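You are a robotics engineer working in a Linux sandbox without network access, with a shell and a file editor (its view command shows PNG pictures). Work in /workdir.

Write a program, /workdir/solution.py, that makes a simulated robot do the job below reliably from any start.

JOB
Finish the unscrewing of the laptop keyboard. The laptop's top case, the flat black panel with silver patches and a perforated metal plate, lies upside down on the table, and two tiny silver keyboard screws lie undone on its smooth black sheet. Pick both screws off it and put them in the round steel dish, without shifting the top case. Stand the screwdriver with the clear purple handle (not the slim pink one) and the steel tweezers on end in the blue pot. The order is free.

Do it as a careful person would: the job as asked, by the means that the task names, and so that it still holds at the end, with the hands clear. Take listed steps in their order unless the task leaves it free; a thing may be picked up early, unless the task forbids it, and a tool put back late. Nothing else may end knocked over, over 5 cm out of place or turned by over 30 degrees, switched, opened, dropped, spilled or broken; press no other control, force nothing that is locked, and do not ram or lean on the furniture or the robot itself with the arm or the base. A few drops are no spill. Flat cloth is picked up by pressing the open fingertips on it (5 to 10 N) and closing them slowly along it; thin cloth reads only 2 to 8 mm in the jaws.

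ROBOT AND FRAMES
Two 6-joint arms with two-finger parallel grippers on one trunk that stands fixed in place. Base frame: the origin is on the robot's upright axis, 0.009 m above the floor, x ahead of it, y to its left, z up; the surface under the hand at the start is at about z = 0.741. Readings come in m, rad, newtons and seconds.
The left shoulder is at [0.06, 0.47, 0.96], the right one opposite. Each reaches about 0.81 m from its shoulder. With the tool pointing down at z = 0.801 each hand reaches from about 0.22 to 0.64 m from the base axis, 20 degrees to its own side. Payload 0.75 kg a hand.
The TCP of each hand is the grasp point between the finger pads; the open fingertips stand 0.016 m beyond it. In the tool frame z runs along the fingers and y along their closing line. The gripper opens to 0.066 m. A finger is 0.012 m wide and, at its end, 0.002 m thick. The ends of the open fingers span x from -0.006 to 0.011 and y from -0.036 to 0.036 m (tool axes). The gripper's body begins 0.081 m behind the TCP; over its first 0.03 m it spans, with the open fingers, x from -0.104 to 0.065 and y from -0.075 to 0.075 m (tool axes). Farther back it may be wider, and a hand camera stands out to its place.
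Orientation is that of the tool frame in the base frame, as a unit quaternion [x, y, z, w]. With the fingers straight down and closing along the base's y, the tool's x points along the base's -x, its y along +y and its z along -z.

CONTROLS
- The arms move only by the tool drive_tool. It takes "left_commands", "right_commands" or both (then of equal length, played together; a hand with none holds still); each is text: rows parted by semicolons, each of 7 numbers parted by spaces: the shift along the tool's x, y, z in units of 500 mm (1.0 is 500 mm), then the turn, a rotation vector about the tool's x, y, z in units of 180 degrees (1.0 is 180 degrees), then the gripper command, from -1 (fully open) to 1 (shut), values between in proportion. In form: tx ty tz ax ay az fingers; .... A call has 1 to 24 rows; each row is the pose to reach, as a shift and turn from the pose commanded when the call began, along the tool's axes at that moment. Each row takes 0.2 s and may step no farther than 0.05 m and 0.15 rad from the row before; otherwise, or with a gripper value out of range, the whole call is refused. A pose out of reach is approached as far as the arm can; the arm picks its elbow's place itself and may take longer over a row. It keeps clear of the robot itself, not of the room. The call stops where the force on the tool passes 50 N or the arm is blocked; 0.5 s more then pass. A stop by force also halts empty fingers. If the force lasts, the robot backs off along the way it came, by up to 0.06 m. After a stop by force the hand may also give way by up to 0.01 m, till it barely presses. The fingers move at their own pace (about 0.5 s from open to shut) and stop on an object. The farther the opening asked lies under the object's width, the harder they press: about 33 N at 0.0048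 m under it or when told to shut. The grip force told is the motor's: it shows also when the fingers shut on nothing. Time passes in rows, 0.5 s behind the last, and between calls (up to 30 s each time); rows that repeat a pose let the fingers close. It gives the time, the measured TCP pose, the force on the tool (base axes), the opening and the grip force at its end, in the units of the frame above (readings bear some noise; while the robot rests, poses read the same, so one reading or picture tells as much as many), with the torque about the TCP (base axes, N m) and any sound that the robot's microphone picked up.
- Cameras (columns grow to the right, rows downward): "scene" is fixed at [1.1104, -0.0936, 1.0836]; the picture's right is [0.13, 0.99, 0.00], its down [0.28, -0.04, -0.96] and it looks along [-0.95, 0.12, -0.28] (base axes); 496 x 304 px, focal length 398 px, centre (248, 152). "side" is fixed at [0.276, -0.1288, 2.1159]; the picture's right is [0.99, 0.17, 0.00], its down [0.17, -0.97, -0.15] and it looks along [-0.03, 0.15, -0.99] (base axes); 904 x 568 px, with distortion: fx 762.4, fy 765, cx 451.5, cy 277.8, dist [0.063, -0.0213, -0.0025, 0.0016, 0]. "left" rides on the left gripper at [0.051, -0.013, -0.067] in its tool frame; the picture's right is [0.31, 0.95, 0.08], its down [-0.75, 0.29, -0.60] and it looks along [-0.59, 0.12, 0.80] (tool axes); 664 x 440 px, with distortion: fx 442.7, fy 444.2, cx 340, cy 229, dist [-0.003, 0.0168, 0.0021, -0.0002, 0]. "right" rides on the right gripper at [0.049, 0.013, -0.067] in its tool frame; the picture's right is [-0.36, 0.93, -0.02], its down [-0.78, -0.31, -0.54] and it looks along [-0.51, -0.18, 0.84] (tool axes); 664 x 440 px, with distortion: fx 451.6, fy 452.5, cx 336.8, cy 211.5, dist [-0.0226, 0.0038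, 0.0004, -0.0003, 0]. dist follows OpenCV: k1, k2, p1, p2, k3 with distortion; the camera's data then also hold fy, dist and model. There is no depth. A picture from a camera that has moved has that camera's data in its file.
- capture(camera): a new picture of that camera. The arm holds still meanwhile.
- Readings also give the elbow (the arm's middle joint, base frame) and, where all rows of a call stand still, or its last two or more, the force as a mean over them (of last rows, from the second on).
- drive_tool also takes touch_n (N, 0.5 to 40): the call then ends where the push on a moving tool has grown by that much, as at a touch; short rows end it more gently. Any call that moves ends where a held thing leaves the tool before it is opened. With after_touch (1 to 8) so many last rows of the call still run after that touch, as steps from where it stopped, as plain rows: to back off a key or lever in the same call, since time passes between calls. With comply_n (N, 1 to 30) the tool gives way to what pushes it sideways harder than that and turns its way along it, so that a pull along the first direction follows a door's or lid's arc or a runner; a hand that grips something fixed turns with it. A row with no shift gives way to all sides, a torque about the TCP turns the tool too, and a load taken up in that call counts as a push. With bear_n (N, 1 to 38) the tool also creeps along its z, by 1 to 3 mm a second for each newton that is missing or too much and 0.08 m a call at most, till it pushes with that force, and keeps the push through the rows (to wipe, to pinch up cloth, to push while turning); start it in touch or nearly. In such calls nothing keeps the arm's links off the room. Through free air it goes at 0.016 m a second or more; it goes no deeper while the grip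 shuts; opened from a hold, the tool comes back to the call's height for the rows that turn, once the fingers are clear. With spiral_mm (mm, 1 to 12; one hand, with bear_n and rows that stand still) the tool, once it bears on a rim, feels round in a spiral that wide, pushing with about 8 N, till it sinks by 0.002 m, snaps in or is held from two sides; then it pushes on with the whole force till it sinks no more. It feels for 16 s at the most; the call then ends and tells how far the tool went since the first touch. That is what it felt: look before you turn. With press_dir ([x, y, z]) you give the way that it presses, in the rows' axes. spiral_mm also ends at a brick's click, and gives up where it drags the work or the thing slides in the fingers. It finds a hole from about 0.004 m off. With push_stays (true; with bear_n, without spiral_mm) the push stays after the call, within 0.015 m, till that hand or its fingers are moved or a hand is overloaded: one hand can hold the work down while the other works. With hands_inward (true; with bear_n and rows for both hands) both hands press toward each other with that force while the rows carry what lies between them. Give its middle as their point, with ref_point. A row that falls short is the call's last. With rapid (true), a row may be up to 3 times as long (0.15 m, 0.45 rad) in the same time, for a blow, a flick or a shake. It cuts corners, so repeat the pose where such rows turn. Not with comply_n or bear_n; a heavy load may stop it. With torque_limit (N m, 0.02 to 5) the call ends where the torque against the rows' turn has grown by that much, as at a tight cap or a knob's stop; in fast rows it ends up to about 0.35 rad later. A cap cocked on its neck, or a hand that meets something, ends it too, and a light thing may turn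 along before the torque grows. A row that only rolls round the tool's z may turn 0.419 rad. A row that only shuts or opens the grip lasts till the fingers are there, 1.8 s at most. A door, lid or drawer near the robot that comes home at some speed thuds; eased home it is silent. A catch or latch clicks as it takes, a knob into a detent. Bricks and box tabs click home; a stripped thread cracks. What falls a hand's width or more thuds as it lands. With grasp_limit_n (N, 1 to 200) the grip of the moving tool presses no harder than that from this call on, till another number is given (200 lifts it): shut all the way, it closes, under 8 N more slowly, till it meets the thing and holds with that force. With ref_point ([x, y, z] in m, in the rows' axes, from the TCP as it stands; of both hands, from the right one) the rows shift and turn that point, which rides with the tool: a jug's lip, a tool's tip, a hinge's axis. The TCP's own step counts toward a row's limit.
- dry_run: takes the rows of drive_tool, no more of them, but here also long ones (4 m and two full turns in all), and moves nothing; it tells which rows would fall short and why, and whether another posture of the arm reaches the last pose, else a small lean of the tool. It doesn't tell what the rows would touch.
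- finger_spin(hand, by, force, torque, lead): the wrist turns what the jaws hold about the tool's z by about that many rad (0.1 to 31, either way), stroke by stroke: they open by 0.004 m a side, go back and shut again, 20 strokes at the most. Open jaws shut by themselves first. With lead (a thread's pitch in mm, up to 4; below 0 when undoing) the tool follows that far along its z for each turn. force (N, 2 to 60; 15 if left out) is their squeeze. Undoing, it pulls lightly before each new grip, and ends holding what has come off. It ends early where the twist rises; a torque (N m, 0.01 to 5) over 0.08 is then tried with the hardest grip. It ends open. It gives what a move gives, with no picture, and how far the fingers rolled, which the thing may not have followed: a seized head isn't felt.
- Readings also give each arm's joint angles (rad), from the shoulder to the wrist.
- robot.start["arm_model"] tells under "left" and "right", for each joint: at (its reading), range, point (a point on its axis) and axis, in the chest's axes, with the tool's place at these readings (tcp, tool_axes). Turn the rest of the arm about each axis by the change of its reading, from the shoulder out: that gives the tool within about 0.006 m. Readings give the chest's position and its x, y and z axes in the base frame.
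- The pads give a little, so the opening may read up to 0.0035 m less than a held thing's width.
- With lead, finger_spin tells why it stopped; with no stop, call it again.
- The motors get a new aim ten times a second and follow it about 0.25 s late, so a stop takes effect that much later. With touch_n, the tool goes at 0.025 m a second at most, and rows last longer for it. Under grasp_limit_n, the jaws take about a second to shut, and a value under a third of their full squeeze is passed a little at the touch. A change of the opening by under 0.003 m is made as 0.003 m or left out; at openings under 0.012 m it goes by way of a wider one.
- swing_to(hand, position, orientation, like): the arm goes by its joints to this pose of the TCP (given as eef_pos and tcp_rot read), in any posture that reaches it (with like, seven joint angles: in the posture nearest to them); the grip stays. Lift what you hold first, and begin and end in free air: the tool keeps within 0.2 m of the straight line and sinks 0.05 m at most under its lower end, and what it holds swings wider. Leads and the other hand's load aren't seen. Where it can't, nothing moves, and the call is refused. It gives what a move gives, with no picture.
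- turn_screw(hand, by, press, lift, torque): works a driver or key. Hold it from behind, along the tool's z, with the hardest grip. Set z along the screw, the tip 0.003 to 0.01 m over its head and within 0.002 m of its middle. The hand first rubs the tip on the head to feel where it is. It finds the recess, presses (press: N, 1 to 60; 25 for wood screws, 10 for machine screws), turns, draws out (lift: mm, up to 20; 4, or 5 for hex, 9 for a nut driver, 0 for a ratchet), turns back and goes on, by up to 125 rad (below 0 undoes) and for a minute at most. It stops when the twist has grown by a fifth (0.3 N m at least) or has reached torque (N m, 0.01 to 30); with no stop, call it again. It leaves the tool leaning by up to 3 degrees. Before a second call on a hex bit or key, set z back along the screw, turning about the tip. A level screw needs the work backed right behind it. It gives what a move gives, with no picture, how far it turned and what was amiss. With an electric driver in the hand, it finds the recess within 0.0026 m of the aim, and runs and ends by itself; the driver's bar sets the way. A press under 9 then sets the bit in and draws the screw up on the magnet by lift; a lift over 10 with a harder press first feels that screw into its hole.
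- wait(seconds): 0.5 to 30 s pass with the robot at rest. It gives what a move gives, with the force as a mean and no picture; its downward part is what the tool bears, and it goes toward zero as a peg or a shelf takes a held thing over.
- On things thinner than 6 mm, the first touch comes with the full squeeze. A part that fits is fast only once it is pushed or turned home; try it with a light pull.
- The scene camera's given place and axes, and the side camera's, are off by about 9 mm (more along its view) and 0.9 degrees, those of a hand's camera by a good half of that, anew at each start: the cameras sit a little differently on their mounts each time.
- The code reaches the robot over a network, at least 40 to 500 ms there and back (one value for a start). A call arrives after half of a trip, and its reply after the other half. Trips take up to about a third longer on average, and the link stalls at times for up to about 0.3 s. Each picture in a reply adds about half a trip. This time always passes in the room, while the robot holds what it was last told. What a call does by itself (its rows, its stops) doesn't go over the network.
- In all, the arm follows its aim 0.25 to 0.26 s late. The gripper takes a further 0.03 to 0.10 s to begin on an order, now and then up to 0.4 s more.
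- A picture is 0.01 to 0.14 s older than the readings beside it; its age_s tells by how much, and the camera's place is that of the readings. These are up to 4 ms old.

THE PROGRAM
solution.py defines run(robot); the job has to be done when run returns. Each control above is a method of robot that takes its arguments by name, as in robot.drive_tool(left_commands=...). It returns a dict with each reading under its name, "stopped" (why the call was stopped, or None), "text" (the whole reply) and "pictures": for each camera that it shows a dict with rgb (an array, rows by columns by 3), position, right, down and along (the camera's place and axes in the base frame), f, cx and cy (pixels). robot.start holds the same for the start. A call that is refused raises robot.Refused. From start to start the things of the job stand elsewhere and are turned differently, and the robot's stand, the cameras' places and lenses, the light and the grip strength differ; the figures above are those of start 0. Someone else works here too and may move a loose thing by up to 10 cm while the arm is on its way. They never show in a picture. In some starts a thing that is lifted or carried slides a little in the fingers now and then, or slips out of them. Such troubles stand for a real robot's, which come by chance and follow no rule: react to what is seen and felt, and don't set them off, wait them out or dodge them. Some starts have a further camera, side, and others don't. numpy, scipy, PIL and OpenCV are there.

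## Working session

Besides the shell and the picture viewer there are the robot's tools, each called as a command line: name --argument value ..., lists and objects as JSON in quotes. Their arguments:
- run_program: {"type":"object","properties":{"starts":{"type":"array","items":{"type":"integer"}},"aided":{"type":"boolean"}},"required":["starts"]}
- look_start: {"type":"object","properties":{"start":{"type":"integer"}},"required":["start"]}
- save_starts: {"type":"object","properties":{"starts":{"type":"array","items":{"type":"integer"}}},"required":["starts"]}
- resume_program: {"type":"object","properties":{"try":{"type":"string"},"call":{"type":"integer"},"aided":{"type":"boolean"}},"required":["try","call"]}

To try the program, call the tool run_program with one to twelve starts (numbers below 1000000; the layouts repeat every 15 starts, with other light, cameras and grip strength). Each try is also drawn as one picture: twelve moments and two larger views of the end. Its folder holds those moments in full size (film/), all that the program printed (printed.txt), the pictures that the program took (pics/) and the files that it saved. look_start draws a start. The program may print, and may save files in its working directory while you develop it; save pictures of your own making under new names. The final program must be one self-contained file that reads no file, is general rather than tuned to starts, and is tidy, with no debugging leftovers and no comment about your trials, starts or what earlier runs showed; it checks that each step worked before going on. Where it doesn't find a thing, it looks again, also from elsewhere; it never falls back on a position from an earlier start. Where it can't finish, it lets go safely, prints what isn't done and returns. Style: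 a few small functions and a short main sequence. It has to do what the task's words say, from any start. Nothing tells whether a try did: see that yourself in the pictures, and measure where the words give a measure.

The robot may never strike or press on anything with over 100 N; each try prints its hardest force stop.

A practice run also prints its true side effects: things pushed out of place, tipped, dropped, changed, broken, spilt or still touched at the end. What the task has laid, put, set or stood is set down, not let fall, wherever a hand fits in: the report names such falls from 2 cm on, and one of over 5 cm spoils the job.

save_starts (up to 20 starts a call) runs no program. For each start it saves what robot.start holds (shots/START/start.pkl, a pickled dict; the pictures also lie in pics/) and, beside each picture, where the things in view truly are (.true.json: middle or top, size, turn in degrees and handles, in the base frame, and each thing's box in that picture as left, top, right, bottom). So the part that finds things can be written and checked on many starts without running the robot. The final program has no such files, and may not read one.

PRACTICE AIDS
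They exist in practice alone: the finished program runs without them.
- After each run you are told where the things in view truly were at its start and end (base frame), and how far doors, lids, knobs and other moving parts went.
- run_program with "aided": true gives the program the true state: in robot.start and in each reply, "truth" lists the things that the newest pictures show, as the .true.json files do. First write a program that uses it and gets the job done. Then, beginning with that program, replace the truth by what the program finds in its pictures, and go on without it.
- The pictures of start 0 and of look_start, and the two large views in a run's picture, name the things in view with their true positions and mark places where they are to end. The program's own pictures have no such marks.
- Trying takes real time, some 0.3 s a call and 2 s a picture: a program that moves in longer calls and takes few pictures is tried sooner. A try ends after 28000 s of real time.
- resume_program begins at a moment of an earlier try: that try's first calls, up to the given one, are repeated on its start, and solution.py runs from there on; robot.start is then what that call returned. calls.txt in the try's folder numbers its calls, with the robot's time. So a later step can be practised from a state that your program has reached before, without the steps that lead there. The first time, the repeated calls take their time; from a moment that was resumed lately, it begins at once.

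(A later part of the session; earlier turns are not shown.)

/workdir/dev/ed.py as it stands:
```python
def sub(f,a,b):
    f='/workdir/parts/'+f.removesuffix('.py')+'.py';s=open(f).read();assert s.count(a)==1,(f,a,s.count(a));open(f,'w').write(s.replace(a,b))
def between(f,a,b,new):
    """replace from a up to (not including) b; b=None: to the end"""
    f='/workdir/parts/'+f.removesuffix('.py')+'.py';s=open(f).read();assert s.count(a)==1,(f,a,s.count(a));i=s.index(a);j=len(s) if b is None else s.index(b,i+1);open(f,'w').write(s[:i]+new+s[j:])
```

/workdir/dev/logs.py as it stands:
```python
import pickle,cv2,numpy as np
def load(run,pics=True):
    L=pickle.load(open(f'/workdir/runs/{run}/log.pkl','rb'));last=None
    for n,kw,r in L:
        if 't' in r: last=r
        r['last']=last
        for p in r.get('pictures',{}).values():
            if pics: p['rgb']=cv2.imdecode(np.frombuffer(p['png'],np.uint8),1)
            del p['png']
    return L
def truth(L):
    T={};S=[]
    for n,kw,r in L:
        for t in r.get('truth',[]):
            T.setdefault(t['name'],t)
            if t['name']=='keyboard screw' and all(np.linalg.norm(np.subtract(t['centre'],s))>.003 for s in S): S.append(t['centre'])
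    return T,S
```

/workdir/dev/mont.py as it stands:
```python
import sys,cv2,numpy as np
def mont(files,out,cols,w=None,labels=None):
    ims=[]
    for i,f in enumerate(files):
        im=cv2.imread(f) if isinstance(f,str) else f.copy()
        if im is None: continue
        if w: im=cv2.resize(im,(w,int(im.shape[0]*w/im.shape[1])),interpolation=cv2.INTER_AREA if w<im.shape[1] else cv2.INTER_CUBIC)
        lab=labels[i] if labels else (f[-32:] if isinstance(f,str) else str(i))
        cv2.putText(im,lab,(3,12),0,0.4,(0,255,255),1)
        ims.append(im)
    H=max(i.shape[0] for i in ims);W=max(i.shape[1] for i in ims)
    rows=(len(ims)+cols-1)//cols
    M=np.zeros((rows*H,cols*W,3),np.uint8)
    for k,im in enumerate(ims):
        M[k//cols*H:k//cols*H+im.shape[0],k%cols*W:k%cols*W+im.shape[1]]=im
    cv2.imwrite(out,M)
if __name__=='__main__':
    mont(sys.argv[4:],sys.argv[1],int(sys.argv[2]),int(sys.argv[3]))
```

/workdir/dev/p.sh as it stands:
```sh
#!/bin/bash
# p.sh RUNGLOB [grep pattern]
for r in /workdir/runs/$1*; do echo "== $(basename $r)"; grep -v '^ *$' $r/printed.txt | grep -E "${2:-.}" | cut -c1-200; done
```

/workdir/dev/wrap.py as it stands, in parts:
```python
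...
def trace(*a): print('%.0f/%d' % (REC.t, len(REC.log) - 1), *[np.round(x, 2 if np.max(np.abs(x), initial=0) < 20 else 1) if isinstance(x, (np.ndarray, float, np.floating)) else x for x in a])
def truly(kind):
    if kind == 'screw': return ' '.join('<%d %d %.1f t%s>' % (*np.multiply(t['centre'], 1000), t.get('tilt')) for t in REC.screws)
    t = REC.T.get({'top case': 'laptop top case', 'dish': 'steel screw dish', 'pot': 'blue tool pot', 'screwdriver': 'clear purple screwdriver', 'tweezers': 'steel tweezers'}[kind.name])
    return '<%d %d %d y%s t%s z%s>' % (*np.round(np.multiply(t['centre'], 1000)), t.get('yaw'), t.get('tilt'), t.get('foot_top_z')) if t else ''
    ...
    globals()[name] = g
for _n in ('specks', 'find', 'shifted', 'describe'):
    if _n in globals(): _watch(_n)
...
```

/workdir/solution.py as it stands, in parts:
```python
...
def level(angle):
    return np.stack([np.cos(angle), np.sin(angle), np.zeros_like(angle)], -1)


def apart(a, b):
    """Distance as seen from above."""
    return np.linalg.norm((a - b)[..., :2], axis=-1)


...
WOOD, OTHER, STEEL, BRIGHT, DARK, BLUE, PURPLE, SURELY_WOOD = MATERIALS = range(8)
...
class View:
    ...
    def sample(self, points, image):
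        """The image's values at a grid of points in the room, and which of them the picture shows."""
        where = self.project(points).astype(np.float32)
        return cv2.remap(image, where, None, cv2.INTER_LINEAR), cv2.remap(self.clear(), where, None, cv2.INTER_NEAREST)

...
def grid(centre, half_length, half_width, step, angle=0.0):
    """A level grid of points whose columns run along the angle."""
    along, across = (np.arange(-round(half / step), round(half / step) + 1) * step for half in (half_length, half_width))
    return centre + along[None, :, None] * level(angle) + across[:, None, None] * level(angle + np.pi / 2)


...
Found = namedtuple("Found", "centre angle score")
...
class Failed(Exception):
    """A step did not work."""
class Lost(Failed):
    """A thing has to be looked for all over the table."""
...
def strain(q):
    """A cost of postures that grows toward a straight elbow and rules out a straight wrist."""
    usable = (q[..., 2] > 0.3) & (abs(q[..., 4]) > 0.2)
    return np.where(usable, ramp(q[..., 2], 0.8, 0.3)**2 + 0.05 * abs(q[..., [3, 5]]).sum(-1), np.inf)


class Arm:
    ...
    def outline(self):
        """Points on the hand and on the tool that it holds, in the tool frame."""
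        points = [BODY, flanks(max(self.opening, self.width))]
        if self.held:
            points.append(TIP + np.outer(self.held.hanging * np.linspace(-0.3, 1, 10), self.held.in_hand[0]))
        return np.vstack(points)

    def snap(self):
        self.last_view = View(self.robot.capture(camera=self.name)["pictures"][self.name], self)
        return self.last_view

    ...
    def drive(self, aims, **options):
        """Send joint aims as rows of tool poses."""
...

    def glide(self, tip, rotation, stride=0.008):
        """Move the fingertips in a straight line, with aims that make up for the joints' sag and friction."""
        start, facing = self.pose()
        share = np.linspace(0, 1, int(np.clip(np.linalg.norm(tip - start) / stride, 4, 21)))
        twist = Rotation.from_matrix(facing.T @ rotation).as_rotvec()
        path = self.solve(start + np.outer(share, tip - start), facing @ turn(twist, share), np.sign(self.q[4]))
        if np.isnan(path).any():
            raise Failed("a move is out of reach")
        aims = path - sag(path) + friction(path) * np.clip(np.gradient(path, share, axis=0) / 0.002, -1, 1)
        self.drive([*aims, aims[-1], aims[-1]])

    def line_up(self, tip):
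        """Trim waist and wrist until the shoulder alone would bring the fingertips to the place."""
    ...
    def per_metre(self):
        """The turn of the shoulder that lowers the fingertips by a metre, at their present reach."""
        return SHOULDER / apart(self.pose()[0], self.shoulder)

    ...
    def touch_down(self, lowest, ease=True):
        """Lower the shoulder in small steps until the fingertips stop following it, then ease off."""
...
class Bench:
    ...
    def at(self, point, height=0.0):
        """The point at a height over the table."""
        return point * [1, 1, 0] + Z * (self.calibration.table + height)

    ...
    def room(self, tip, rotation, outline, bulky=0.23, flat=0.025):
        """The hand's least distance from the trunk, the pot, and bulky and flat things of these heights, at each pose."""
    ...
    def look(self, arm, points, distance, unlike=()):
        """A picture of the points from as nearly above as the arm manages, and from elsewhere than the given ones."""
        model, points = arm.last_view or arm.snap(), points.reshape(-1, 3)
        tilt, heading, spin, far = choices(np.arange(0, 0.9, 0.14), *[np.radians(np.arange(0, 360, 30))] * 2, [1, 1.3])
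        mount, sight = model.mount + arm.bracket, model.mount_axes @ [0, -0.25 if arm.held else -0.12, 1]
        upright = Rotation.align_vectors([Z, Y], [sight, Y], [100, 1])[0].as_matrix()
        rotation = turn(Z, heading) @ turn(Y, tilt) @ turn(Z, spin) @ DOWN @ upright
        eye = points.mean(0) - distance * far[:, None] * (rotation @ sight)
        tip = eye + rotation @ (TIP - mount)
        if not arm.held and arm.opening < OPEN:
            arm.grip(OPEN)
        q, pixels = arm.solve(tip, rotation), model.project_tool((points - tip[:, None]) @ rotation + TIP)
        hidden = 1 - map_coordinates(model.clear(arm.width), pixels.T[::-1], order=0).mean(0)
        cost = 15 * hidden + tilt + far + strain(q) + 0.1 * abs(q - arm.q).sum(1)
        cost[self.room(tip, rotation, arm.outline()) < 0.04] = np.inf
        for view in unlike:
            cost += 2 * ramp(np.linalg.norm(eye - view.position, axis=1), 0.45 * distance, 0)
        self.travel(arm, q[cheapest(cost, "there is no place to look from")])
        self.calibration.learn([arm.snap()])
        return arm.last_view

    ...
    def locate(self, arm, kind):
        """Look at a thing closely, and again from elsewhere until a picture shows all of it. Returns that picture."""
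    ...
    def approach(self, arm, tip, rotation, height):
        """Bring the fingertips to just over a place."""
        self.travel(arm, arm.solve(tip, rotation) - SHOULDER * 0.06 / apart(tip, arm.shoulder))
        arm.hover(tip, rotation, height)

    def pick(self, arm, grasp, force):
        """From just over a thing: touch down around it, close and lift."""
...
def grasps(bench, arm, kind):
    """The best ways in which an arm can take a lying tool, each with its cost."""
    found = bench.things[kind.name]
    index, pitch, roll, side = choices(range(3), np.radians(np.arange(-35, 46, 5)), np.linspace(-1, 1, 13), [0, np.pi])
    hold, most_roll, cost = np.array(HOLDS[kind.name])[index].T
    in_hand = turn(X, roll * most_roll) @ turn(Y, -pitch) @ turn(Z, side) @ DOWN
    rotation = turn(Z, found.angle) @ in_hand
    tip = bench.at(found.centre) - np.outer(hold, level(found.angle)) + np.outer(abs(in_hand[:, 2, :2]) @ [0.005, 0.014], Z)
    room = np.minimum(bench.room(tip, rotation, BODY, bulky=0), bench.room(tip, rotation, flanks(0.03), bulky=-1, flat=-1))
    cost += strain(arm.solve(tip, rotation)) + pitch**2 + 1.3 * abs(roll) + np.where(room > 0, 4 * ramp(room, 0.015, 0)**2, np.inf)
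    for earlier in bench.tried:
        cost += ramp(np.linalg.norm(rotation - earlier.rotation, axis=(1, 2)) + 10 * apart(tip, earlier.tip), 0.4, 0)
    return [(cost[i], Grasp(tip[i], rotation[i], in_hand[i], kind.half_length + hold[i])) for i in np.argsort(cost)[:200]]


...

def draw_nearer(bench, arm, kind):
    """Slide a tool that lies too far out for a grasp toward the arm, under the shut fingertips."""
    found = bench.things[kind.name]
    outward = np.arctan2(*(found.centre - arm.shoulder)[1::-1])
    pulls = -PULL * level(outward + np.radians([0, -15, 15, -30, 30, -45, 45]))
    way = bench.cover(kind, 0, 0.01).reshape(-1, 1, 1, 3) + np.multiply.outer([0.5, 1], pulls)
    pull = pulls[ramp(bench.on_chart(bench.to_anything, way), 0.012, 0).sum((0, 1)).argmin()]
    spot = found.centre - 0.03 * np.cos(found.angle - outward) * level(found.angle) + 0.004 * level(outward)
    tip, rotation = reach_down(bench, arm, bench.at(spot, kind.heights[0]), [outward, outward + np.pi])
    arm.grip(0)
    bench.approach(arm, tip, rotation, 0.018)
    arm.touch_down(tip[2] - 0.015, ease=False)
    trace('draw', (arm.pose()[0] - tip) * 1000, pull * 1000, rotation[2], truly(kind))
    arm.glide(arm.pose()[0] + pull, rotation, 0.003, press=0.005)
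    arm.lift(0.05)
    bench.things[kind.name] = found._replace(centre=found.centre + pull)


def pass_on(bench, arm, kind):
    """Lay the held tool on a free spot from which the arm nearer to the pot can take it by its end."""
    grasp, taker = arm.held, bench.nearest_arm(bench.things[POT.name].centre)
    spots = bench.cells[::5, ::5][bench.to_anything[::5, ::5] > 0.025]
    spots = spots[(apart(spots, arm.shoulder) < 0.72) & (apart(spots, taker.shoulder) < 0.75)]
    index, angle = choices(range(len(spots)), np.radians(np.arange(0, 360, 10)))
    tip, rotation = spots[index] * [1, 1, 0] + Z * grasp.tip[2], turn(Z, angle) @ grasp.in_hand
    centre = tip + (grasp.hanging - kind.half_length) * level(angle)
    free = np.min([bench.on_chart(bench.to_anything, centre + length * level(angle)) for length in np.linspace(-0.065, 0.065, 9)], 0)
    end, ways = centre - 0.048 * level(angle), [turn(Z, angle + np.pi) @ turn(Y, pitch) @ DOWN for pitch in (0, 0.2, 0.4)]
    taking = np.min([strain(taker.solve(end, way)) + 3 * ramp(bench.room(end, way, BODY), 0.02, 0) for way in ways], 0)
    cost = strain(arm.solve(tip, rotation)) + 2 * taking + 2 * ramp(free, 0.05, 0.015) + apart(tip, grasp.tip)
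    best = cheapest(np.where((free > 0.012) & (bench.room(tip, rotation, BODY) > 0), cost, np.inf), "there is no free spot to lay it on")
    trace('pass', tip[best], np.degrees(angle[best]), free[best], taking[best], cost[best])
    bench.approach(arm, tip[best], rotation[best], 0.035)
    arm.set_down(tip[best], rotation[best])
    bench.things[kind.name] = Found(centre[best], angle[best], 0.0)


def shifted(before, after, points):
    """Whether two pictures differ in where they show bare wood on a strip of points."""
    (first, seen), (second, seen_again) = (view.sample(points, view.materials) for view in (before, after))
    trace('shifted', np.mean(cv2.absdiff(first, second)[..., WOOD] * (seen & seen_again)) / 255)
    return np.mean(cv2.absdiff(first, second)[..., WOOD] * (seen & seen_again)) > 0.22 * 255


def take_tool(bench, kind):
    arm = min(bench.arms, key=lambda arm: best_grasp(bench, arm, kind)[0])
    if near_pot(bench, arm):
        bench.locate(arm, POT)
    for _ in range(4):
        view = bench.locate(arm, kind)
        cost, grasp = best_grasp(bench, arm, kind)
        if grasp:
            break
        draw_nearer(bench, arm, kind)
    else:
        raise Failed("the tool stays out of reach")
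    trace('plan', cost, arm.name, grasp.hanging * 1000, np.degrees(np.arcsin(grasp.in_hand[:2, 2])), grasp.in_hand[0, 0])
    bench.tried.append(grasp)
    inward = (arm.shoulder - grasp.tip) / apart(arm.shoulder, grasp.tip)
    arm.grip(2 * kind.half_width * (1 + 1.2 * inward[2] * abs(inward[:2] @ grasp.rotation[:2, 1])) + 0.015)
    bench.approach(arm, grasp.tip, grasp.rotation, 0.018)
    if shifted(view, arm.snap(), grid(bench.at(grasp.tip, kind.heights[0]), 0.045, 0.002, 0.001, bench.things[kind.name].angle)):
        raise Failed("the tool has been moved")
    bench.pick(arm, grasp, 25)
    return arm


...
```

```bash
cd /workdir && for s in 70 55; do dev/p.sh 017_start$s | sed -n '/locate tweezers/,$p' | grep -v '^    ' | cut -c1-150 | head -24; done; dev/p.sh 017_start28 'twee|plan|draw|shifted|width|pass|: ' | cut -c1-150 | tail -n +3;  dev/p.sh 017_start73 'twee|plan|draw|shifted|width|pass|: ' | cut -c1-150 | sed -n 4,28p;  dev/p.sh 017_start64 'down|END' | cut -c1-170
```

```text
260/210 locate tweezers [644.4 772.6 758.9] 124.0 0.67 <643 766 760 y124.0 t0 z[0.76, 0.761]>
272/215 line_up 1 [ 0.18 -0.01  0.06]
282/227 touch [-0.1 -2.9 -5.7 -0.4 -4.7 -0.8 -1.8 -1.5 -5.6  0.1 -0.5  0. ] 6.68
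282/227 draw [-0.93  1.91 -3.34] [-53.3 -27.6  -0. ] [-0.34  0.   -0.94] <625 856 760 y124.0 t0 z[0.76, 0.761]>
Traceback (most recent call last):
  File "solution.py", line 1101, in run
  File "solution.py", line 1051, in run
  File "solution.py", line 1034, in attempt
  File "solution.py", line 1001, in stand_tool
  File "solution.py", line 965, in take_tool
  File "solution.py", line 925, in draw_nearer
TypeError: Arm.glide() got an unexpected keyword argument 'press'
282/227 real time 292.9 cpu 36.7
292/209 locate tweezers [644.5 773.1 758.7] 124.0 0.72 <643 766 760 y124.0 t0 z[0.76, 0.761]>
304/214 line_up 1 [ 0.31 -0.84 -0.05]
317/227 touch [ 0.  -2.2 -4.4  0.1 -0.7 -5.2 -1.4 -0.8 -1.1 -5.8  0.  -0.3  0. ] 13.14
317/227 draw [-1.01  1.55 -3.33] [-53.3 -27.6  -0. ] [-0.34  0.   -0.94] <590 837 760 y124.0 t0 z[0.76, 0.761]>
Traceback (most recent call last):
  File "solution.py", line 1101, in run
  File "solution.py", line 1051, in run
  File "solution.py", line 1034, in attempt
  File "solution.py", line 1001, in stand_tool
  File "solution.py", line 965, in take_tool
  File "solution.py", line 925, in draw_nearer
TypeError: Arm.glide() got an unexpected keyword argument 'press'
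317/227 real time 321.3 cpu 37.3
237/199 width 3.7
276/234 locate tweezers [ 594.5 -162.9  750.2] 99.5 0.47 <599 -158 751 y100.0 t0 z[0.751, 0.752]>
276/234 plan 20.2 right 104.5 [15.  0.] 0.97
285/240 shifted 0.02
298/254 width 7.7
300/255 pass [0.35 0.03 0.75] 80.0 0.03 0.04 1.46
336/286 locate tweezers [358.8  74.5 750.3] 80.0 0.78 <360 77 751 y81.0 t0 z[0.751, 0.752]>
336/286 plan 0.5 left 114.5 [5. 0.] 1.0
349/295 shifted 0.01
363/310 width 7.7
403/337 plan 1.3 left 109.5 [-5.  0.] 1.0
416/342 shifted 0.05
429/356 width 9.7
262/216 locate tweezers [ 595.6 -163.   750.1] 99.5 0.53 <599 -158 751 y100.0 t0 z[0.751, 0.752]>
262/216 plan 20.3 right 104.5 [15.  0.] 0.97
271/222 shifted 0.01
284/236 width 7.6
286/237 pass [0.35 0.05 0.75] 80.0 0.04 0.04 1.37
327/274 locate tweezers [366.4  88.4 750.1] 79.5 0.79 <366 93 751 y80.0 t0 z[0.751, 0.752]>
327/274 plan 0.5 left 114.5 [5. 0.] 1.0
337/279 shifted 0.02
350/293 width 7.6
STOPPED 296 stopped (left hand): the held thing left the tool; the commanded pose is now the measured one
tweezers into the pot: stopped (left hand): the held thing left the tool; the commanded pose is now the measured one
369/304 locate tweezers [421.9 128.4 750.1] 164.5 0.08 <426 70 777 y97.0 t92 z[0.771, 0.782]>
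373/307 locate tweezers [384.9  33.4 749.9] 150.0 0.1 <426 70 777 y97.0 t92 z[0.771, 0.782]>
377/310 locate tweezers [503.4  34.4 750. ] 25.0 0.12 <426 70 777 y97.0 t92 z[0.771, 0.782]>
382/313 locate tweezers [498.4  20.4 750. ] 23.5 0.12 <426 70 777 y97.0 t92 z[0.771, 0.782]>
tweezers into the pot: the tweezers is not where it was seen
393/320 plan 0.79 left 109.5 [-5.  0.] 1.0
404/325 shifted 0.06
417/339 width 9.8
571/458 locate tweezers [ 479.6 -743.1  749.4] 169.0 0.11 <426 70 777 y97.0 t92 z[0.771, 0.782]>
577/462 locate tweezers [ 480.1 -743.1  749.4] 170.0 0.11 <426 70 777 y97.0 t92 z[0.771, 0.782]>
581/465 locate tweezers [ 479.1 -743.6  749.4] 168.5 0.1 <426 70 777 y97.0 t92 z[0.771, 0.782]>
587/468 locate tweezers [ 479.6 -743.1  749.3] 169.5 0.08 <426 70 777 y97.0 t92 z[0.771, 0.782]>
tweezers into the pot: the tweezers is not where it was seen
716/566 locate tweezers [1034.6 -419.8  748.6] 133.0 0.08 <426 70 777 y97.0 t92 z[0.771, 0.782]>
== 017_start64
230/168 END <264 -81 762.0 t0> <265 52 760.0 t0> <266 65 766 y175.0 t0 z[0.755, 0.777]>
319/239 END <267 74 760.0 t0> <266 62 766 y175.0 t0 z[0.755, 0.777]>
386/279 down [-1.    0.   -0.05] [-0.59  0.15  0.07] 7.7 <470 195 823 y62.0 t108 z[0.763, 0.883]> <374 363 760 y61.0 t2 z[0.751, 0.769]>
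399/286 END 0.01 <467 193 820 y60.0 t110 z[0.761, 0.879]> <480 212 797 y-105.0 t0 z[0.755, 0.84]>
481/341 down [-0.97  0.   -0.23] [1.06 0.08 0.99] 9.5 <467 193 820 y60.0 t110 z[0.761, 0.879]> <484 214 825 y-42.0 t106 z[0.758, 0.892]>
498/350 END 0.04 <477 222 812 y-43.0 t127 z[0.754, 0.87]> <479 213 797 y-105.0 t0 z[0.755, 0.84]>
```

```bash
cd /workdir && dev/p.sh 017_start73 | tail -22 | cut -c1-220; sed -n '293,299p' runs/017_start73/calls.txt | cut -c1-260; cd dev; python3 - <<'E'
import logs,numpy as np
L=logs.load('017_start73',False)
for i in range(292,300):
    n,kw,r=L[i];print(i,n,r.get('t'),r.get('left_eef_pos'),r.get('left_width'),r.get('left_gripper_force'),r.get('left_joint angles'))
print(L[296][2]['text'][:900]); print(L[296][2].keys())
E
```

```text
577/462 locate tweezers [ 480.1 -743.1  749.4] 170.0 0.11 <426 70 777 y97.0 t92 z[0.771, 0.782]>
581/465 locate tweezers [ 479.1 -743.6  749.4] 168.5 0.1 <426 70 777 y97.0 t92 z[0.771, 0.782]>
587/468 locate tweezers [ 479.6 -743.1  749.3] 169.5 0.08 <426 70 777 y97.0 t92 z[0.771, 0.782]>
tweezers into the pot: the tweezers is not where it was seen
687/562 survey 29 ('top', 0.64) ('dis', 0.82) ('pot', 0.18) ('scr', 0.06) ('twe', 0.09)
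716/566 locate tweezers [1034.6 -419.8  748.6] 133.0 0.08 <426 70 777 y97.0 t92 z[0.771, 0.782]>
STOPPED 567 stopped (right hand): the force on the tool passed its limit at 63 N (the readings are from after the stop); the commanded pose is now the measured one
tweezers into the pot: stopped (right hand): the force on the tool passed its limit at 63 N (the readings are from after the stop); the commanded pose is now the measured one
723/571 locate tweezers [1034.6 -419.8  748.7] 133.5 0.08 <426 70 777 y97.0 t92 z[0.771, 0.782]>
STOPPED 572 stopped (right hand): the force on the tool passed its limit at 64 N (the readings are from after the stop); the commanded pose is now the measured one
tweezers into the pot: stopped (right hand): the force on the tool passed its limit at 64 N (the readings are from after the stop); the commanded pose is now the measured one
730/576 locate tweezers [ 976.1 -108.8  748.7] 351.5 0.07 <426 70 777 y97.0 t92 z[0.771, 0.782]>
STOPPED 577 stopped (right hand): the force on the tool passed its limit at 67 N (the readings are from after the stop); the commanded pose is now the measured one
tweezers into the pot: stopped (right hand): the force on the tool passed its limit at 67 N (the readings are from after the stop); the commanded pose is now the measured one
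736/581 locate tweezers [1034.1 -419.3  748.7] 133.5 0.09 <426 70 777 y97.0 t92 z[0.771, 0.782]>
STOPPED 582 stopped (right hand): the force on the tool passed its limit at 64 N (the readings are from after the stop); the commanded pose is now the measured one
tweezers into the pot: stopped (right hand): the force on the tool passed its limit at 64 N (the readings are from after the stop); the commanded pose is now the measured one
743/586 locate tweezers [1033.6 -419.3  748.7] 132.5 0.07 <426 70 777 y97.0 t92 z[0.771, 0.782]>
STOPPED 587 stopped (right hand): the force on the tool passed its limit at 64 N (the readings are from after the stop); the commanded pose is now the measured one
tweezers into the pot: stopped (right hand): the force on the tool passed its limit at 64 N (the readings are from after the stop); the commanded pose is now the measured one
Not done: tweezers into the pot
752/591 real time 743.4 cpu 158.0
293 350.2 s drive_tool
294 352.1 s drive_tool
295 353.1 s swing_to
296 354.4 s swing_to
297 356.2 s drive_tool
298 360.9 s drive_tool
299 364.1 s swing_to
292 drive_tool 347.6 [0.3586, 0.0355, 0.7673] 0.026 0.4 [0.977, 0.897, 0.0, 1.136, -0.026, 1.173, -0.712]
293 drive_tool 350.2 [0.3597, 0.0358, 0.7671] 0.0076 25.2 [0.977, 0.899, 0.0, 1.134, -0.03, 1.173, -0.712]
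294 drive_tool 352.1 [0.3663, 0.0245, 0.8091] 0.0076 24.3 [0.977, 0.819, 0.0, 1.136, -0.026, 1.173, -0.712]
295 swing_to 353.1 [0.3703, 0.0193, 0.8365] 0.0076 25.0 [0.977, 0.768, 0.0, 1.138, -0.028, 1.173, -0.712]
296 swing_to 354.4 [0.4295, 0.0216, 0.8673] 0.0 25.9 [0.874, 0.689, 0.0, 1.206, 0.024, 0.941, -0.592]
297 drive_tool 356.2 [0.4272, 0.0202, 0.867] 0.0039 0.1 [0.876, 0.695, 0.0, 1.197, 0.035, 0.955, -0.606]
298 drive_tool 360.9 [0.4274, 0.02, 0.8672] 0.0658 0.0 [0.876, 0.696, 0.0, 1.192, 0.035, 0.958, -0.606]
299 swing_to 364.1 [0.6174, 0.1707, 0.997] 0.0658 0.1 [0.435, 0.682, 0.0, 0.846, 0.208, 1.108, 2.471]
t: 354.4
left_eef_pos: [0.4295, 0.0216, 0.8673]
left_tcp_rot: [0.657, 0.738, -0.033, 0.149]
left_ft_force: [-13.9, 15.5, -1.4]
left_ft_torque: [-0.04, -0.19, 0.07]
left_width: 0.0
left_gripper_force: 25.9
left_joint angles: [0.874, 0.689, 0.0, 1.206, 0.024, 0.941, -0.592]
left_elbow: [0.212, 0.2879, 1.1541]
right_eef_pos: [0.3501, -0.4694, 1.1449]
right_tcp_rot: [0.0, 0.998, 0.001, 0.068]
right_ft_force: [-3.7, -0.2, -4.7]
right_ft_torque: [-0.04, -0.16, -0.01]
right_width: 0.0227
right_gripper_force: 0.0
right_joint angles: [0.0, -0.283, 0.0, 1.592, 0.002, 1.698, 0.0]
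right_elbow: [0.0329, -0.47, 1.2651]
chest position: [-0.0, -0.0, 0.9598]
chest axes: [[1.0, 0.0, 0.0], [0.0, 1.0, 0.0], [0.0, 0.0, 1.0]]
stopped (left hand): the held thing left the tool; the commanded pose is now the measured one
dict_keys(['stopped', 'text', 't', 'left_eef_pos', 'left_tcp_rot', 'left_ft_force', 'left_ft_torque', 'left_width', 'left_gripper_force', 'left_joint angles', 'left_elbow', 'right_eef_pos', 'right_tcp_rot', 'right_ft_force', 'right_ft_torque', 'right_width', 'right_gripper_force', 'right_joint angles', 'right_elbow', 'chest position', 'chest axes', 'stopped (left hand)', 'truth', 'pictures', 'last'])
```

View /workdir/runs/017_start73/film.png

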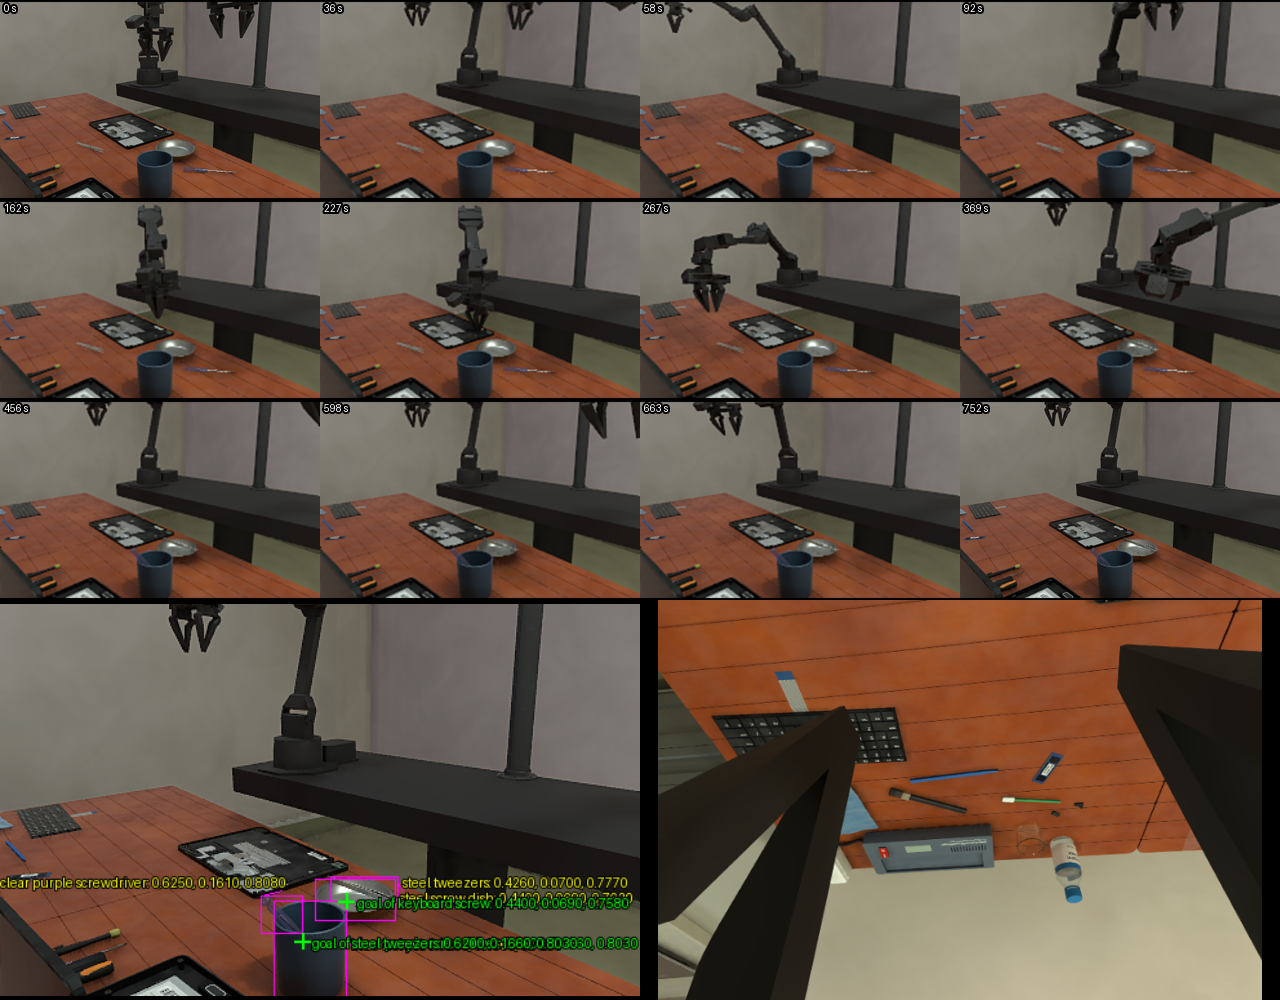

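```bash
cd /workdir/dev; python3 - <<'E'
import logs,numpy as np,cv2
from mont import mont
L=logs.load('017_start73')
for i in [564,565,567,569,570,572,577]:
    n,kw,r=L[i];print(i,n,r.get('t'),np.round(kw.get('position',0),3),np.round(kw.get('like',0),2),'->',r.get('right_eef_pos'),r.get('right_ft_force'),r.get('right_joint angles'))
mont([L[i][2]['pictures']['left']['rgb'][...,::-1] for i in (301,304,307,310)],'/workdir/v/m.png',2) if 'left' in L[301][2]['pictures'] else print(L[301][0])
E
```

```text
564 swing_to 714.9 [ 0.823 -0.263  0.957] [0.22 1.2  0.   0.5  0.96 0.23 1.27] -> [0.821, -0.2611, 0.9419] [-15.2, 1.3, 11.7] [0.218, 1.176, 0.0, 0.499, 0.965, 0.244, 1.258]
565 wait 716.1 0 0 -> [0.8218, -0.262, 0.9435] [3.3, -1.1, 0.4] [0.218, 1.178, 0.0, 0.496, 0.972, 0.236, 1.255]
567 swing_to 719.4 [ 0.792 -0.388  1.073] [0.02 0.8  0.   0.85 1.03 0.39 1.93] -> [0.8114, -0.3362, 0.8915] [-4.9, 1.1, -0.9] [0.105, 1.105, 0.0, 0.707, 0.998, 0.33, 1.663]
569 swing_to 721.7 [ 0.823 -0.264  0.957] [0.22 1.2  0.   0.5  0.95 0.23 1.28] -> [0.8212, -0.265, 0.9413] [-15.9, 0.2, 10.6] [0.215, 1.168, 0.0, 0.515, 0.951, 0.237, 1.286]
570 wait 722.9 0 0 -> [0.8216, -0.2654, 0.9418] [-10.7, 0.3, 9.8] [0.215, 1.169, 0.0, 0.511, 0.946, 0.236, 1.286]
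572 swing_to 726.2 [ 0.792 -0.388  1.074] [0.02 0.8  0.   0.85 1.03 0.39 1.93] -> [0.8123, -0.3294, 0.8905] [-6.9, 0.6, -0.4] [0.117, 1.115, 0.0, 0.695, 1.021, 0.316, 1.616]
577 swing_to 732.9 [ 0.792 -0.388  1.073] [0.02 0.8  0.   0.85 1.03 0.39 1.93] -> [0.813, -0.321, 0.8923] [-13.2, -0.1, 4.0] [0.127, 1.126, 0.0, 0.668, 0.983, 0.321, 1.628]
```

View /workdir/v/m.png

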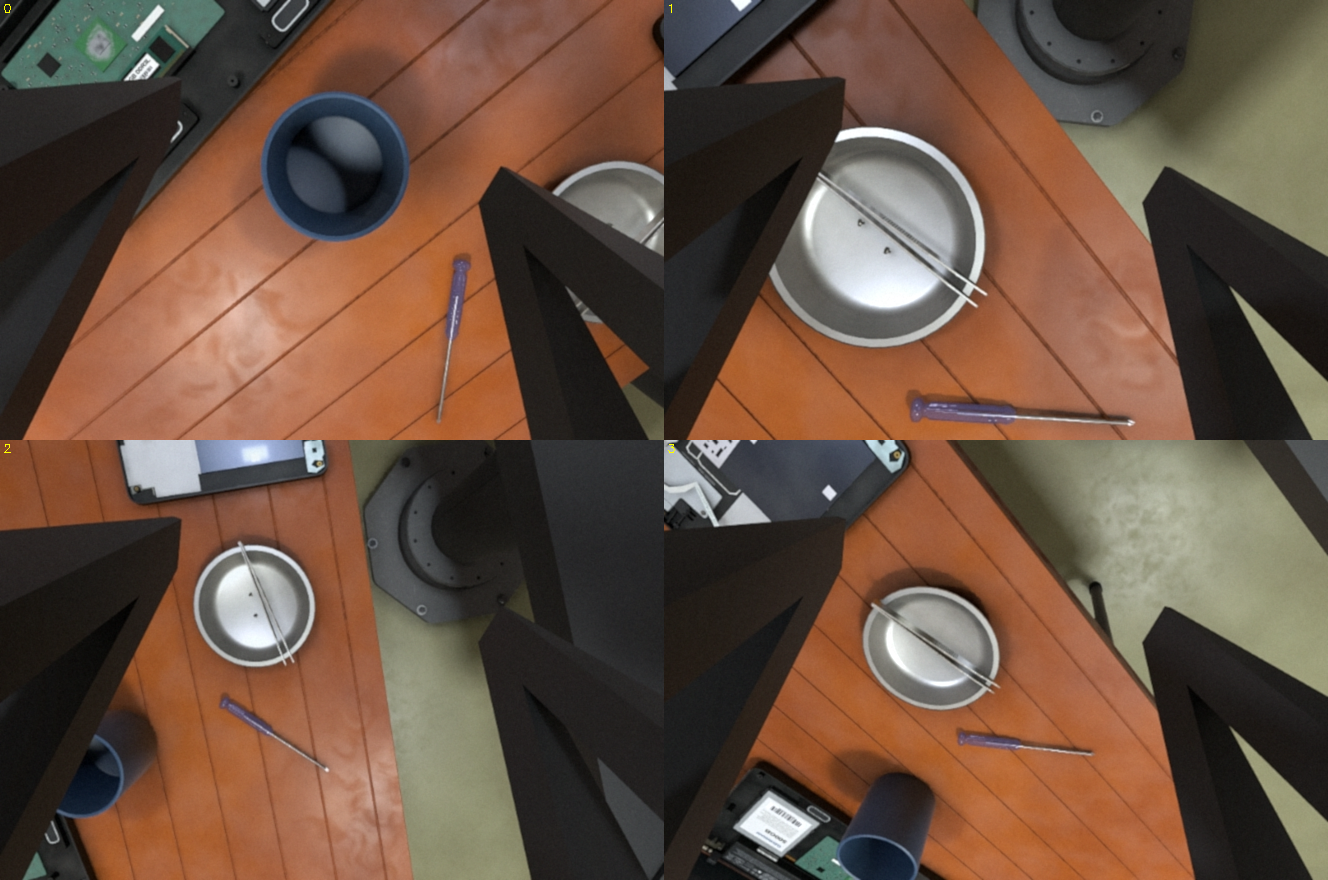

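```bash
cd /workdir/dev && cat > /tmp/e.py <<'E'
import sys;sys.path.insert(0,'/workdir/dev')
from ed import *
sub('d_arm','def glide(self, tip, rotation, stride=0.008):','def glide(self, tip, rotation, stride=0.008, press=0.0):')
sub('d_arm','''        self.drive([*aims, aims[-1], aims[-1]])''','''        self.drive([*aims, aims[-1], aims[-1]] + press * self.per_metre())''')
sub('e_bench','cost = 15 * hidden + tilt + far + strain(q) + 0.1 * abs(q - arm.q).sum(1)\n        cost[self.room(tip, rotation, arm.outline()) < 0.04] = np.inf',
 'cost = 15 * hidden + tilt + far + strain(q) + 0.1 * abs(q - arm.q).sum(1)\n        cost[(self.room(tip, rotation, arm.outline()) < 0.04) | (apart(tip, arm.shoulder) > 0.74)] = np.inf')
between('g_tools','def shifted(','def take_tool','')
sub('g_tools','def draw_nearer(bench, arm, kind):','''def close_in(bench, arm, kind, tip, rotation):
    """Bring the fingertips just over a tool, and see that it still lies as the arm's last picture showed it."""
    before, strip = arm.last_view, grid(bench.at(tip, kind.heights[0]), 0.045, 0.002, 0.001, bench.things[kind.name].angle)
    bench.approach(arm, tip, rotation, 0.018)
    (then, seen_then), (now, seen_now) = (view.sample(strip, view.materials) for view in (before, arm.snap()))
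    trace('shifted', np.mean(cv2.absdiff(then, now)[..., WOOD] * (seen_then & seen_now)) / 255, (seen_then & seen_now).mean(), truly(kind))
    if np.mean(cv2.absdiff(then, now)[..., WOOD] * (seen_then & seen_now)) > 0.22 * 255:
        raise Failed("the tool has been moved")


def draw_nearer(bench, arm, kind):''')
sub('g_tools','''level(found.angle) + 0.004 * level(outward)''','''level(found.angle)''')
sub('g_tools','''    bench.approach(arm, tip, rotation, 0.018)
    arm.touch_down(tip[2] - 0.015''','''    close_in(bench, arm, kind, tip, rotation)
    arm.line_up(tip + 0.004 * level(outward))
    arm.touch_down(tip[2] - 0.015''')
between('g_tools','    bench.approach(arm, grasp.tip, grasp.rotation, 0.018)','    bench.pick(arm, grasp, 25)','''    close_in(bench, arm, kind, grasp.tip, grasp.rotation)
''')
sub('g_tools','        view = bench.locate(arm, kind)','        bench.locate(arm, kind)')
sub('g_tools','''def take_tool(bench, kind):
''','''def take_tool(bench, kind):
    if bench.things[kind.name].score < 0.55 * kind.least:
        raise Lost("the tool is nowhere to be seen")
''')
sub('g_tools','Found(centre[best], angle[best], 0.0)','bench.things[kind.name]._replace(centre=centre[best], angle=angle[best])')
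E
python3 /tmp/e.py; cd ..; sed -i "s/'specks', 'find', 'shifted', 'describe'/'specks', 'find', 'describe'/" dev/wrap.py
cat parts/*.py dev/wrap.py > solution.py && python3 -m pyflakes solution.py 2>&1 | head -3
```

```text
python3.13: No module named pyflakes
```

run_program --starts '[70,55,25]' --aided true

```text
start 70: the program ran to its end; ended at 603 s after 446 calls; force stops 0; side effects: none; picture: runs/018_start70/film.png
truly, at the start (base frame, m): steel screw dish middle [0.368, 0.671, 0.771], turned 59.0 degrees; clear purple screwdriver middle [0.182, 0.838, 0.765], turned -50.0 degrees; blue tool pot middle [0.417, 0.827, 0.802], turned -92.0 degrees; steel tweezers middle [0.643, 0.766, 0.76], turned 124.0 degrees; old laptop keyboard middle [0.563, 0.549, 0.763], turned -34.0 degrees; laptop top case middle [0.566, 0.556, 0.764], turned -34.0 degrees; silver foil tape middle [0.599, 0.565, 0.766], turned to -0.0 degrees (shut 0.0, open 150.0); touchpad ribbon fold middle [0.539, 0.638, 0.77], turned to -0.0 degrees (shut 0.0, open 80.0); touchpad ribbon end middle [0.531, 0.659, 0.775], turned to -0.0 degrees (shut 0.0, open 80.0); touchpad ribbon root middle [0.566, 0.632, 0.768], turned to -0.5 degrees (shut 0.0, open 80.0); keyboard ribbon root middle [0.593, 0.614, 0.771], turned to -1.8 degrees (shut 0.0, open 80.0); keyboard ribbon fold middle [0.598, 0.624, 0.776], turned to -1.6 degrees (shut 0.0, open 80.0); keyboard ribbon end middle [0.604, 0.637, 0.781], turned to -0.0 degrees (shut 0.0, open 80.0)
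truly, at the end (base frame, m): steel screw dish middle [0.371, 0.665, 0.771], turned 59.0 degrees; clear purple screwdriver middle [0.411, 0.827, 0.817], turned 30.0 degrees; blue tool pot middle [0.419, 0.829, 0.802], turned -93.0 degrees; steel tweezers middle [0.424, 0.832, 0.813], turned -145.0 degrees; old laptop keyboard middle [0.566, 0.549, 0.763], turned -33.0 degrees
truly, parts that move: silver foil tape turns from 0 (shut) to 150 (open) degrees: -0 at the start, -0 to -0 on the way, -0 at the end; touchpad ribbon fold turns from 0 (shut) to 80 (open) degrees: -0 at the start, -0.6 to -0 on the way, -0.6 at the end; touchpad ribbon end turns from 0 (shut) to 80 (open) degrees: -0 at the start, -0.1 to -0 on the way, -0.1 at the end; touchpad ribbon root turns from 0 (shut) to 80 (open) degrees: -0.5 at the start, -1.2 to -0.5 on the way, -1.2 at the end; keyboard ribbon root turns from 0 (shut) to 80 (open) degrees: -1.8 at the start, -2.8 to -1.8 on the way, -2.8 at the end; keyboard ribbon fold turns from 0 (shut) to 80 (open) degrees: -1.6 at the start, -2.6 to -1.6 on the way, -2.6 at the end; keyboard ribbon end turns from 0 (shut) to 80 (open) degrees: -0 at the start, -0.3 to -0 on the way, -0.3 at the end; laptop screen lid turns from 0 (shut) to 130 (open) degrees: 94.2 at the start, 94.2 to 94.2 on the way, 94.2 at the end

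start 55: the program ran to its end; ended at 552 s after 375 calls; force stops 0; side effects: none; picture: runs/018_start55/film.png
truly, at the start (base frame, m): steel screw dish middle [0.368, 0.671, 0.771], turned 59.0 degrees; clear purple screwdriver middle [0.182, 0.838, 0.765], turned -50.0 degrees; blue tool pot middle [0.417, 0.827, 0.802], turned -92.0 degrees; steel tweezers middle [0.643, 0.766, 0.76], turned 124.0 degrees
truly, at the end (base frame, m): steel screw dish middle [0.368, 0.666, 0.771], turned 59.0 degrees; clear purple screwdriver middle [0.408, 0.825, 0.817], turned 45.0 degrees; blue tool pot middle [0.417, 0.827, 0.802], turned -92.0 degrees; steel tweezers middle [0.42, 0.832, 0.813], turned -141.0 degrees; old laptop keyboard middle [0.564, 0.55, 0.763], turned -34.0 degrees
truly, parts that move: touchpad ribbon end turns from 0 (shut) to 80 (open) degrees: -0 at the start, -0.1 to -0 on the way, -0.1 at the end; touchpad ribbon fold turns from 0 (shut) to 80 (open) degrees: -0 at the start, -0.6 to -0 on the way, -0.6 at the end; touchpad ribbon root turns from 0 (shut) to 80 (open) degrees: -0.5 at the start, -1.1 to -0.5 on the way, -1.1 at the end; laptop screen lid turns from 0 (shut) to 130 (open) degrees: 94.2 at the start, 94.2 to 94.2 on the way, 94.2 at the end; tweezer leaf turns from 0 (shut) to 3 (open) degrees: -0 at the start, -0 to 0.8 on the way, -0 at the end; keyboard ribbon end turns from 0 (shut) to 80 (open) degrees: -0 at the start, -0.3 to -0 on the way, -0.3 at the end; keyboard ribbon fold turns from 0 (shut) to 80 (open) degrees: -1.6 at the start, -2.5 to -1.6 on the way, -2.5 at the end; keyboard ribbon root turns from 0 (shut) to 80 (open) degrees: -1.8 at the start, -2.6 to -1.8 on the way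, -2.6 at the end

start 25: the program ran to its end; ended at 618 s after 474 calls; force stops 0; side effects: none; picture: runs/018_start25/film.png
truly, at the start (base frame, m): steel screw dish middle [0.368, 0.671, 0.771], turned 59.0 degrees; clear purple screwdriver middle [0.182, 0.838, 0.765], turned -50.0 degrees; blue tool pot middle [0.417, 0.827, 0.802], turned -92.0 degrees
truly, at the end (base frame, m): keyboard screw middle [0.358, 0.675, 0.765], turned 120.0 degrees; steel screw dish middle [0.369, 0.668, 0.771], turned 59.0 degrees; keyboard screw middle [0.382, 0.664, 0.765], turned 106.0 degrees; clear purple screwdriver middle [0.408, 0.826, 0.817], turned 45.0 degrees; blue tool pot middle [0.418, 0.828, 0.802], turned -93.0 degrees; steel tweezers middle [0.421, 0.833, 0.813], turned -142.0 degrees; old laptop keyboard middle [0.563, 0.55, 0.763], turned -34.0 degrees
truly, parts that move: touchpad ribbon end turns from 0 (shut) to 80 (open) degrees: -0 at the start, -0.1 to -0 on the way, -0.1 at the end; laptop screen lid turns from 0 (shut) to 130 (open) degrees: 94.2 at the start, 94.2 to 94.2 on the way, 94.2 at the end; touchpad ribbon fold turns from 0 (shut) to 80 (open) degrees: -0 at the start, -0.5 to -0 on the way, -0.5 at the end; touchpad ribbon root turns from 0 (shut) to 80 (open) degrees: -0.5 at the start, -1 to -0.5 on the way, -1 at the end; tweezer leaf turns from 0 (shut) to 3 (open) degrees: -0 at the start, -0 to 3.3 on the way, -0 at the end; keyboard ribbon end turns from 0 (shut) to 80 (open) degrees: -0 at the start, -0.2 to -0 on the way, -0.2 at the end; keyboard ribbon fold turns from 0 (shut) to 80 (open) degrees: -1.6 at the start, -2.3 to -1.6 on the way, -2.3 at the end; keyboard ribbon root turns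 from 0 (shut) to 80 (open) degrees: -1.8 at the start, -2.5 to -1.8 on the way, -2.5 at the end
```

```bash
cd /workdir && dev/p.sh 018 'twee|plan|draw|shifted|width|pass|: ' | cut -c1-150
```

```text
== 018_start25
123/99 width 3.9
196/163 width 3.9
second screw into the dish: a screw is missing in the dish
second screw into the dish: no loose screw is to be seen
345/278 locate tweezers [645.3 772.3 758.8] 124.0 0.48 <643 766 760 y124.0 t0 z[0.76, 0.761]>
355/283 shifted 0.09 1.0 <643 766 760 y124.0 t0 z[0.76, 0.761]>
371/302 draw [ 1.75  2.44 -1.92] [-53.3 -27.5  -0. ] [-0.34  0.   -0.94] <642 766 760 y124.0 t1 z[0.759, 0.761]>
384/309 locate tweezers [591.5 746.7 758.8] 124.0 0.54 <590 740 760 y123.0 t0 z[0.76, 0.761]>
384/309 plan 1.55 left 114.5 [-5.  -1.9] 1.0
399/315 shifted 0.01 0.75 <590 740 760 y123.0 t0 z[0.76, 0.761]>
412/330 width 7.9
460/356 plan 0.81 left 109.5 [25.  0.] 0.91
476/365 shifted 0.01 0.91 <182 838 765 y-50.0 t2 z[0.756, 0.774]>
493/383 width 9.8
== 018_start55
154/109 width 3.8
248/180 width 3.8
298/218 locate tweezers [645.4 773.2 758.8] 124.0 0.72 <643 766 760 y124.0 t0 z[0.76, 0.761]>
309/223 shifted 1.0 1.0 <582 818 760 y124.0 t0 z[0.76, 0.761]>
tweezers into the pot: the tool has been moved
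326/233 locate tweezers [583.4 824.7 758.8] 124.5 0.8 <582 818 760 y124.0 t0 z[0.76, 0.761]>
326/233 plan 22.4 left 67.5 [ 0.   -9.55] 1.0
340/240 shifted 0.0 0.83 <582 818 760 y124.0 t0 z[0.76, 0.761]>
355/253 width 7.7
358/254 pass [0.55 0.82 0.76] 90.0 0.05 0.11 0.37
396/283 locate tweezers [550.4 826.7 758.5] 90.0 0.85 <549 820 760 y89.0 t0 z[0.76, 0.761]>
396/283 plan 0.59 left 114.5 [5. 0.] 1.0
408/289 shifted 0.0 0.89 <549 820 760 y89.0 t0 z[0.76, 0.761]>
424/303 width 7.7
477/329 plan 0.81 left 109.5 [25.  0.] 0.91
492/335 shifted 0.01 0.89 <182 838 765 y-50.0 t2 z[0.756, 0.774]>
512/353 width 9.5
== 018_start70
130/100 width 3.8
208/166 width 3.8
253/204 locate tweezers [643.3 773.1 760.9] 124.0 0.63 <643 766 760 y124.0 t0 z[0.76, 0.761]>
264/209 shifted 0.1 1.0 <643 766 760 y124.0 t0 z[0.76, 0.761]>
279/226 draw [ 5.26  1.95 -1.07] [-53.2 -27.7  -0. ] [-0.34  0.   -0.94] <642 766 760 y123.0 t1 z[0.759, 0.761]>
293/233 locate tweezers [592.1 747.4 760.8] 125.0 0.63 <591 740 760 y124.0 t0 z[0.76, 0.761]>
293/233 plan 1.63 left 114.5 [-5.  -1.9] 1.0
310/241 shifted 0.02 0.86 <591 740 760 y124.0 t0 z[0.76, 0.761]>
323/254 width 7.7
STOPPED 256 stopped (left hand): the held thing left the tool; the commanded pose is now the measured one
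tweezers into the pot: stopped (left hand): the held thing left the tool; the commanded pose is now the measured one
341/264 locate tweezers [613.6 750.4 760.2] 124.0 0.57 <612 743 760 y124.0 t0 z[0.76, 0.761]>
341/264 plan 2.81 left 104.5 [ 0.   -8.02] 1.0
353/271 shifted 0.01 0.87 <612 743 760 y124.0 t0 z[0.76, 0.761]>
366/283 width 7.3
STOPPED 285 stopped (left hand): the held thing left the tool; the commanded pose is now the measured one
tweezers into the pot: stopped (left hand): the held thing left the tool; the commanded pose is now the measured one
383/294 locate tweezers [631.6 754.4 759.9] 119.0 0.54 <630 747 760 y119.0 t0 z[0.76, 0.761]>
383/294 plan 22.6 left 67.5 [ -5.   -11.41] -1.0
400/305 shifted 0.0 0.92 <630 747 760 y119.0 t0 z[0.76, 0.761]>
415/319 width 7.7
417/320 pass [0.55 0.82 0.76] 100.0 0.05 0.1 0.36
454/351 locate tweezers [552.5 820.  759.7] 99.5 0.62 <551 813 760 y99.0 t0 z[0.76, 0.761]>
454/351 plan 0.58 left 114.5 [5. 0.] 1.0
467/357 shifted 0.0 0.87 <551 813 760 y99.0 t0 z[0.76, 0.761]>
482/372 width 7.7
532/398 plan 0.81 left 109.5 [25.  0.] 0.91
548/406 shifted 0.01 0.92 <182 838 765 y-50.0 t2 z[0.756, 0.774]>
566/424 width 9.8
```

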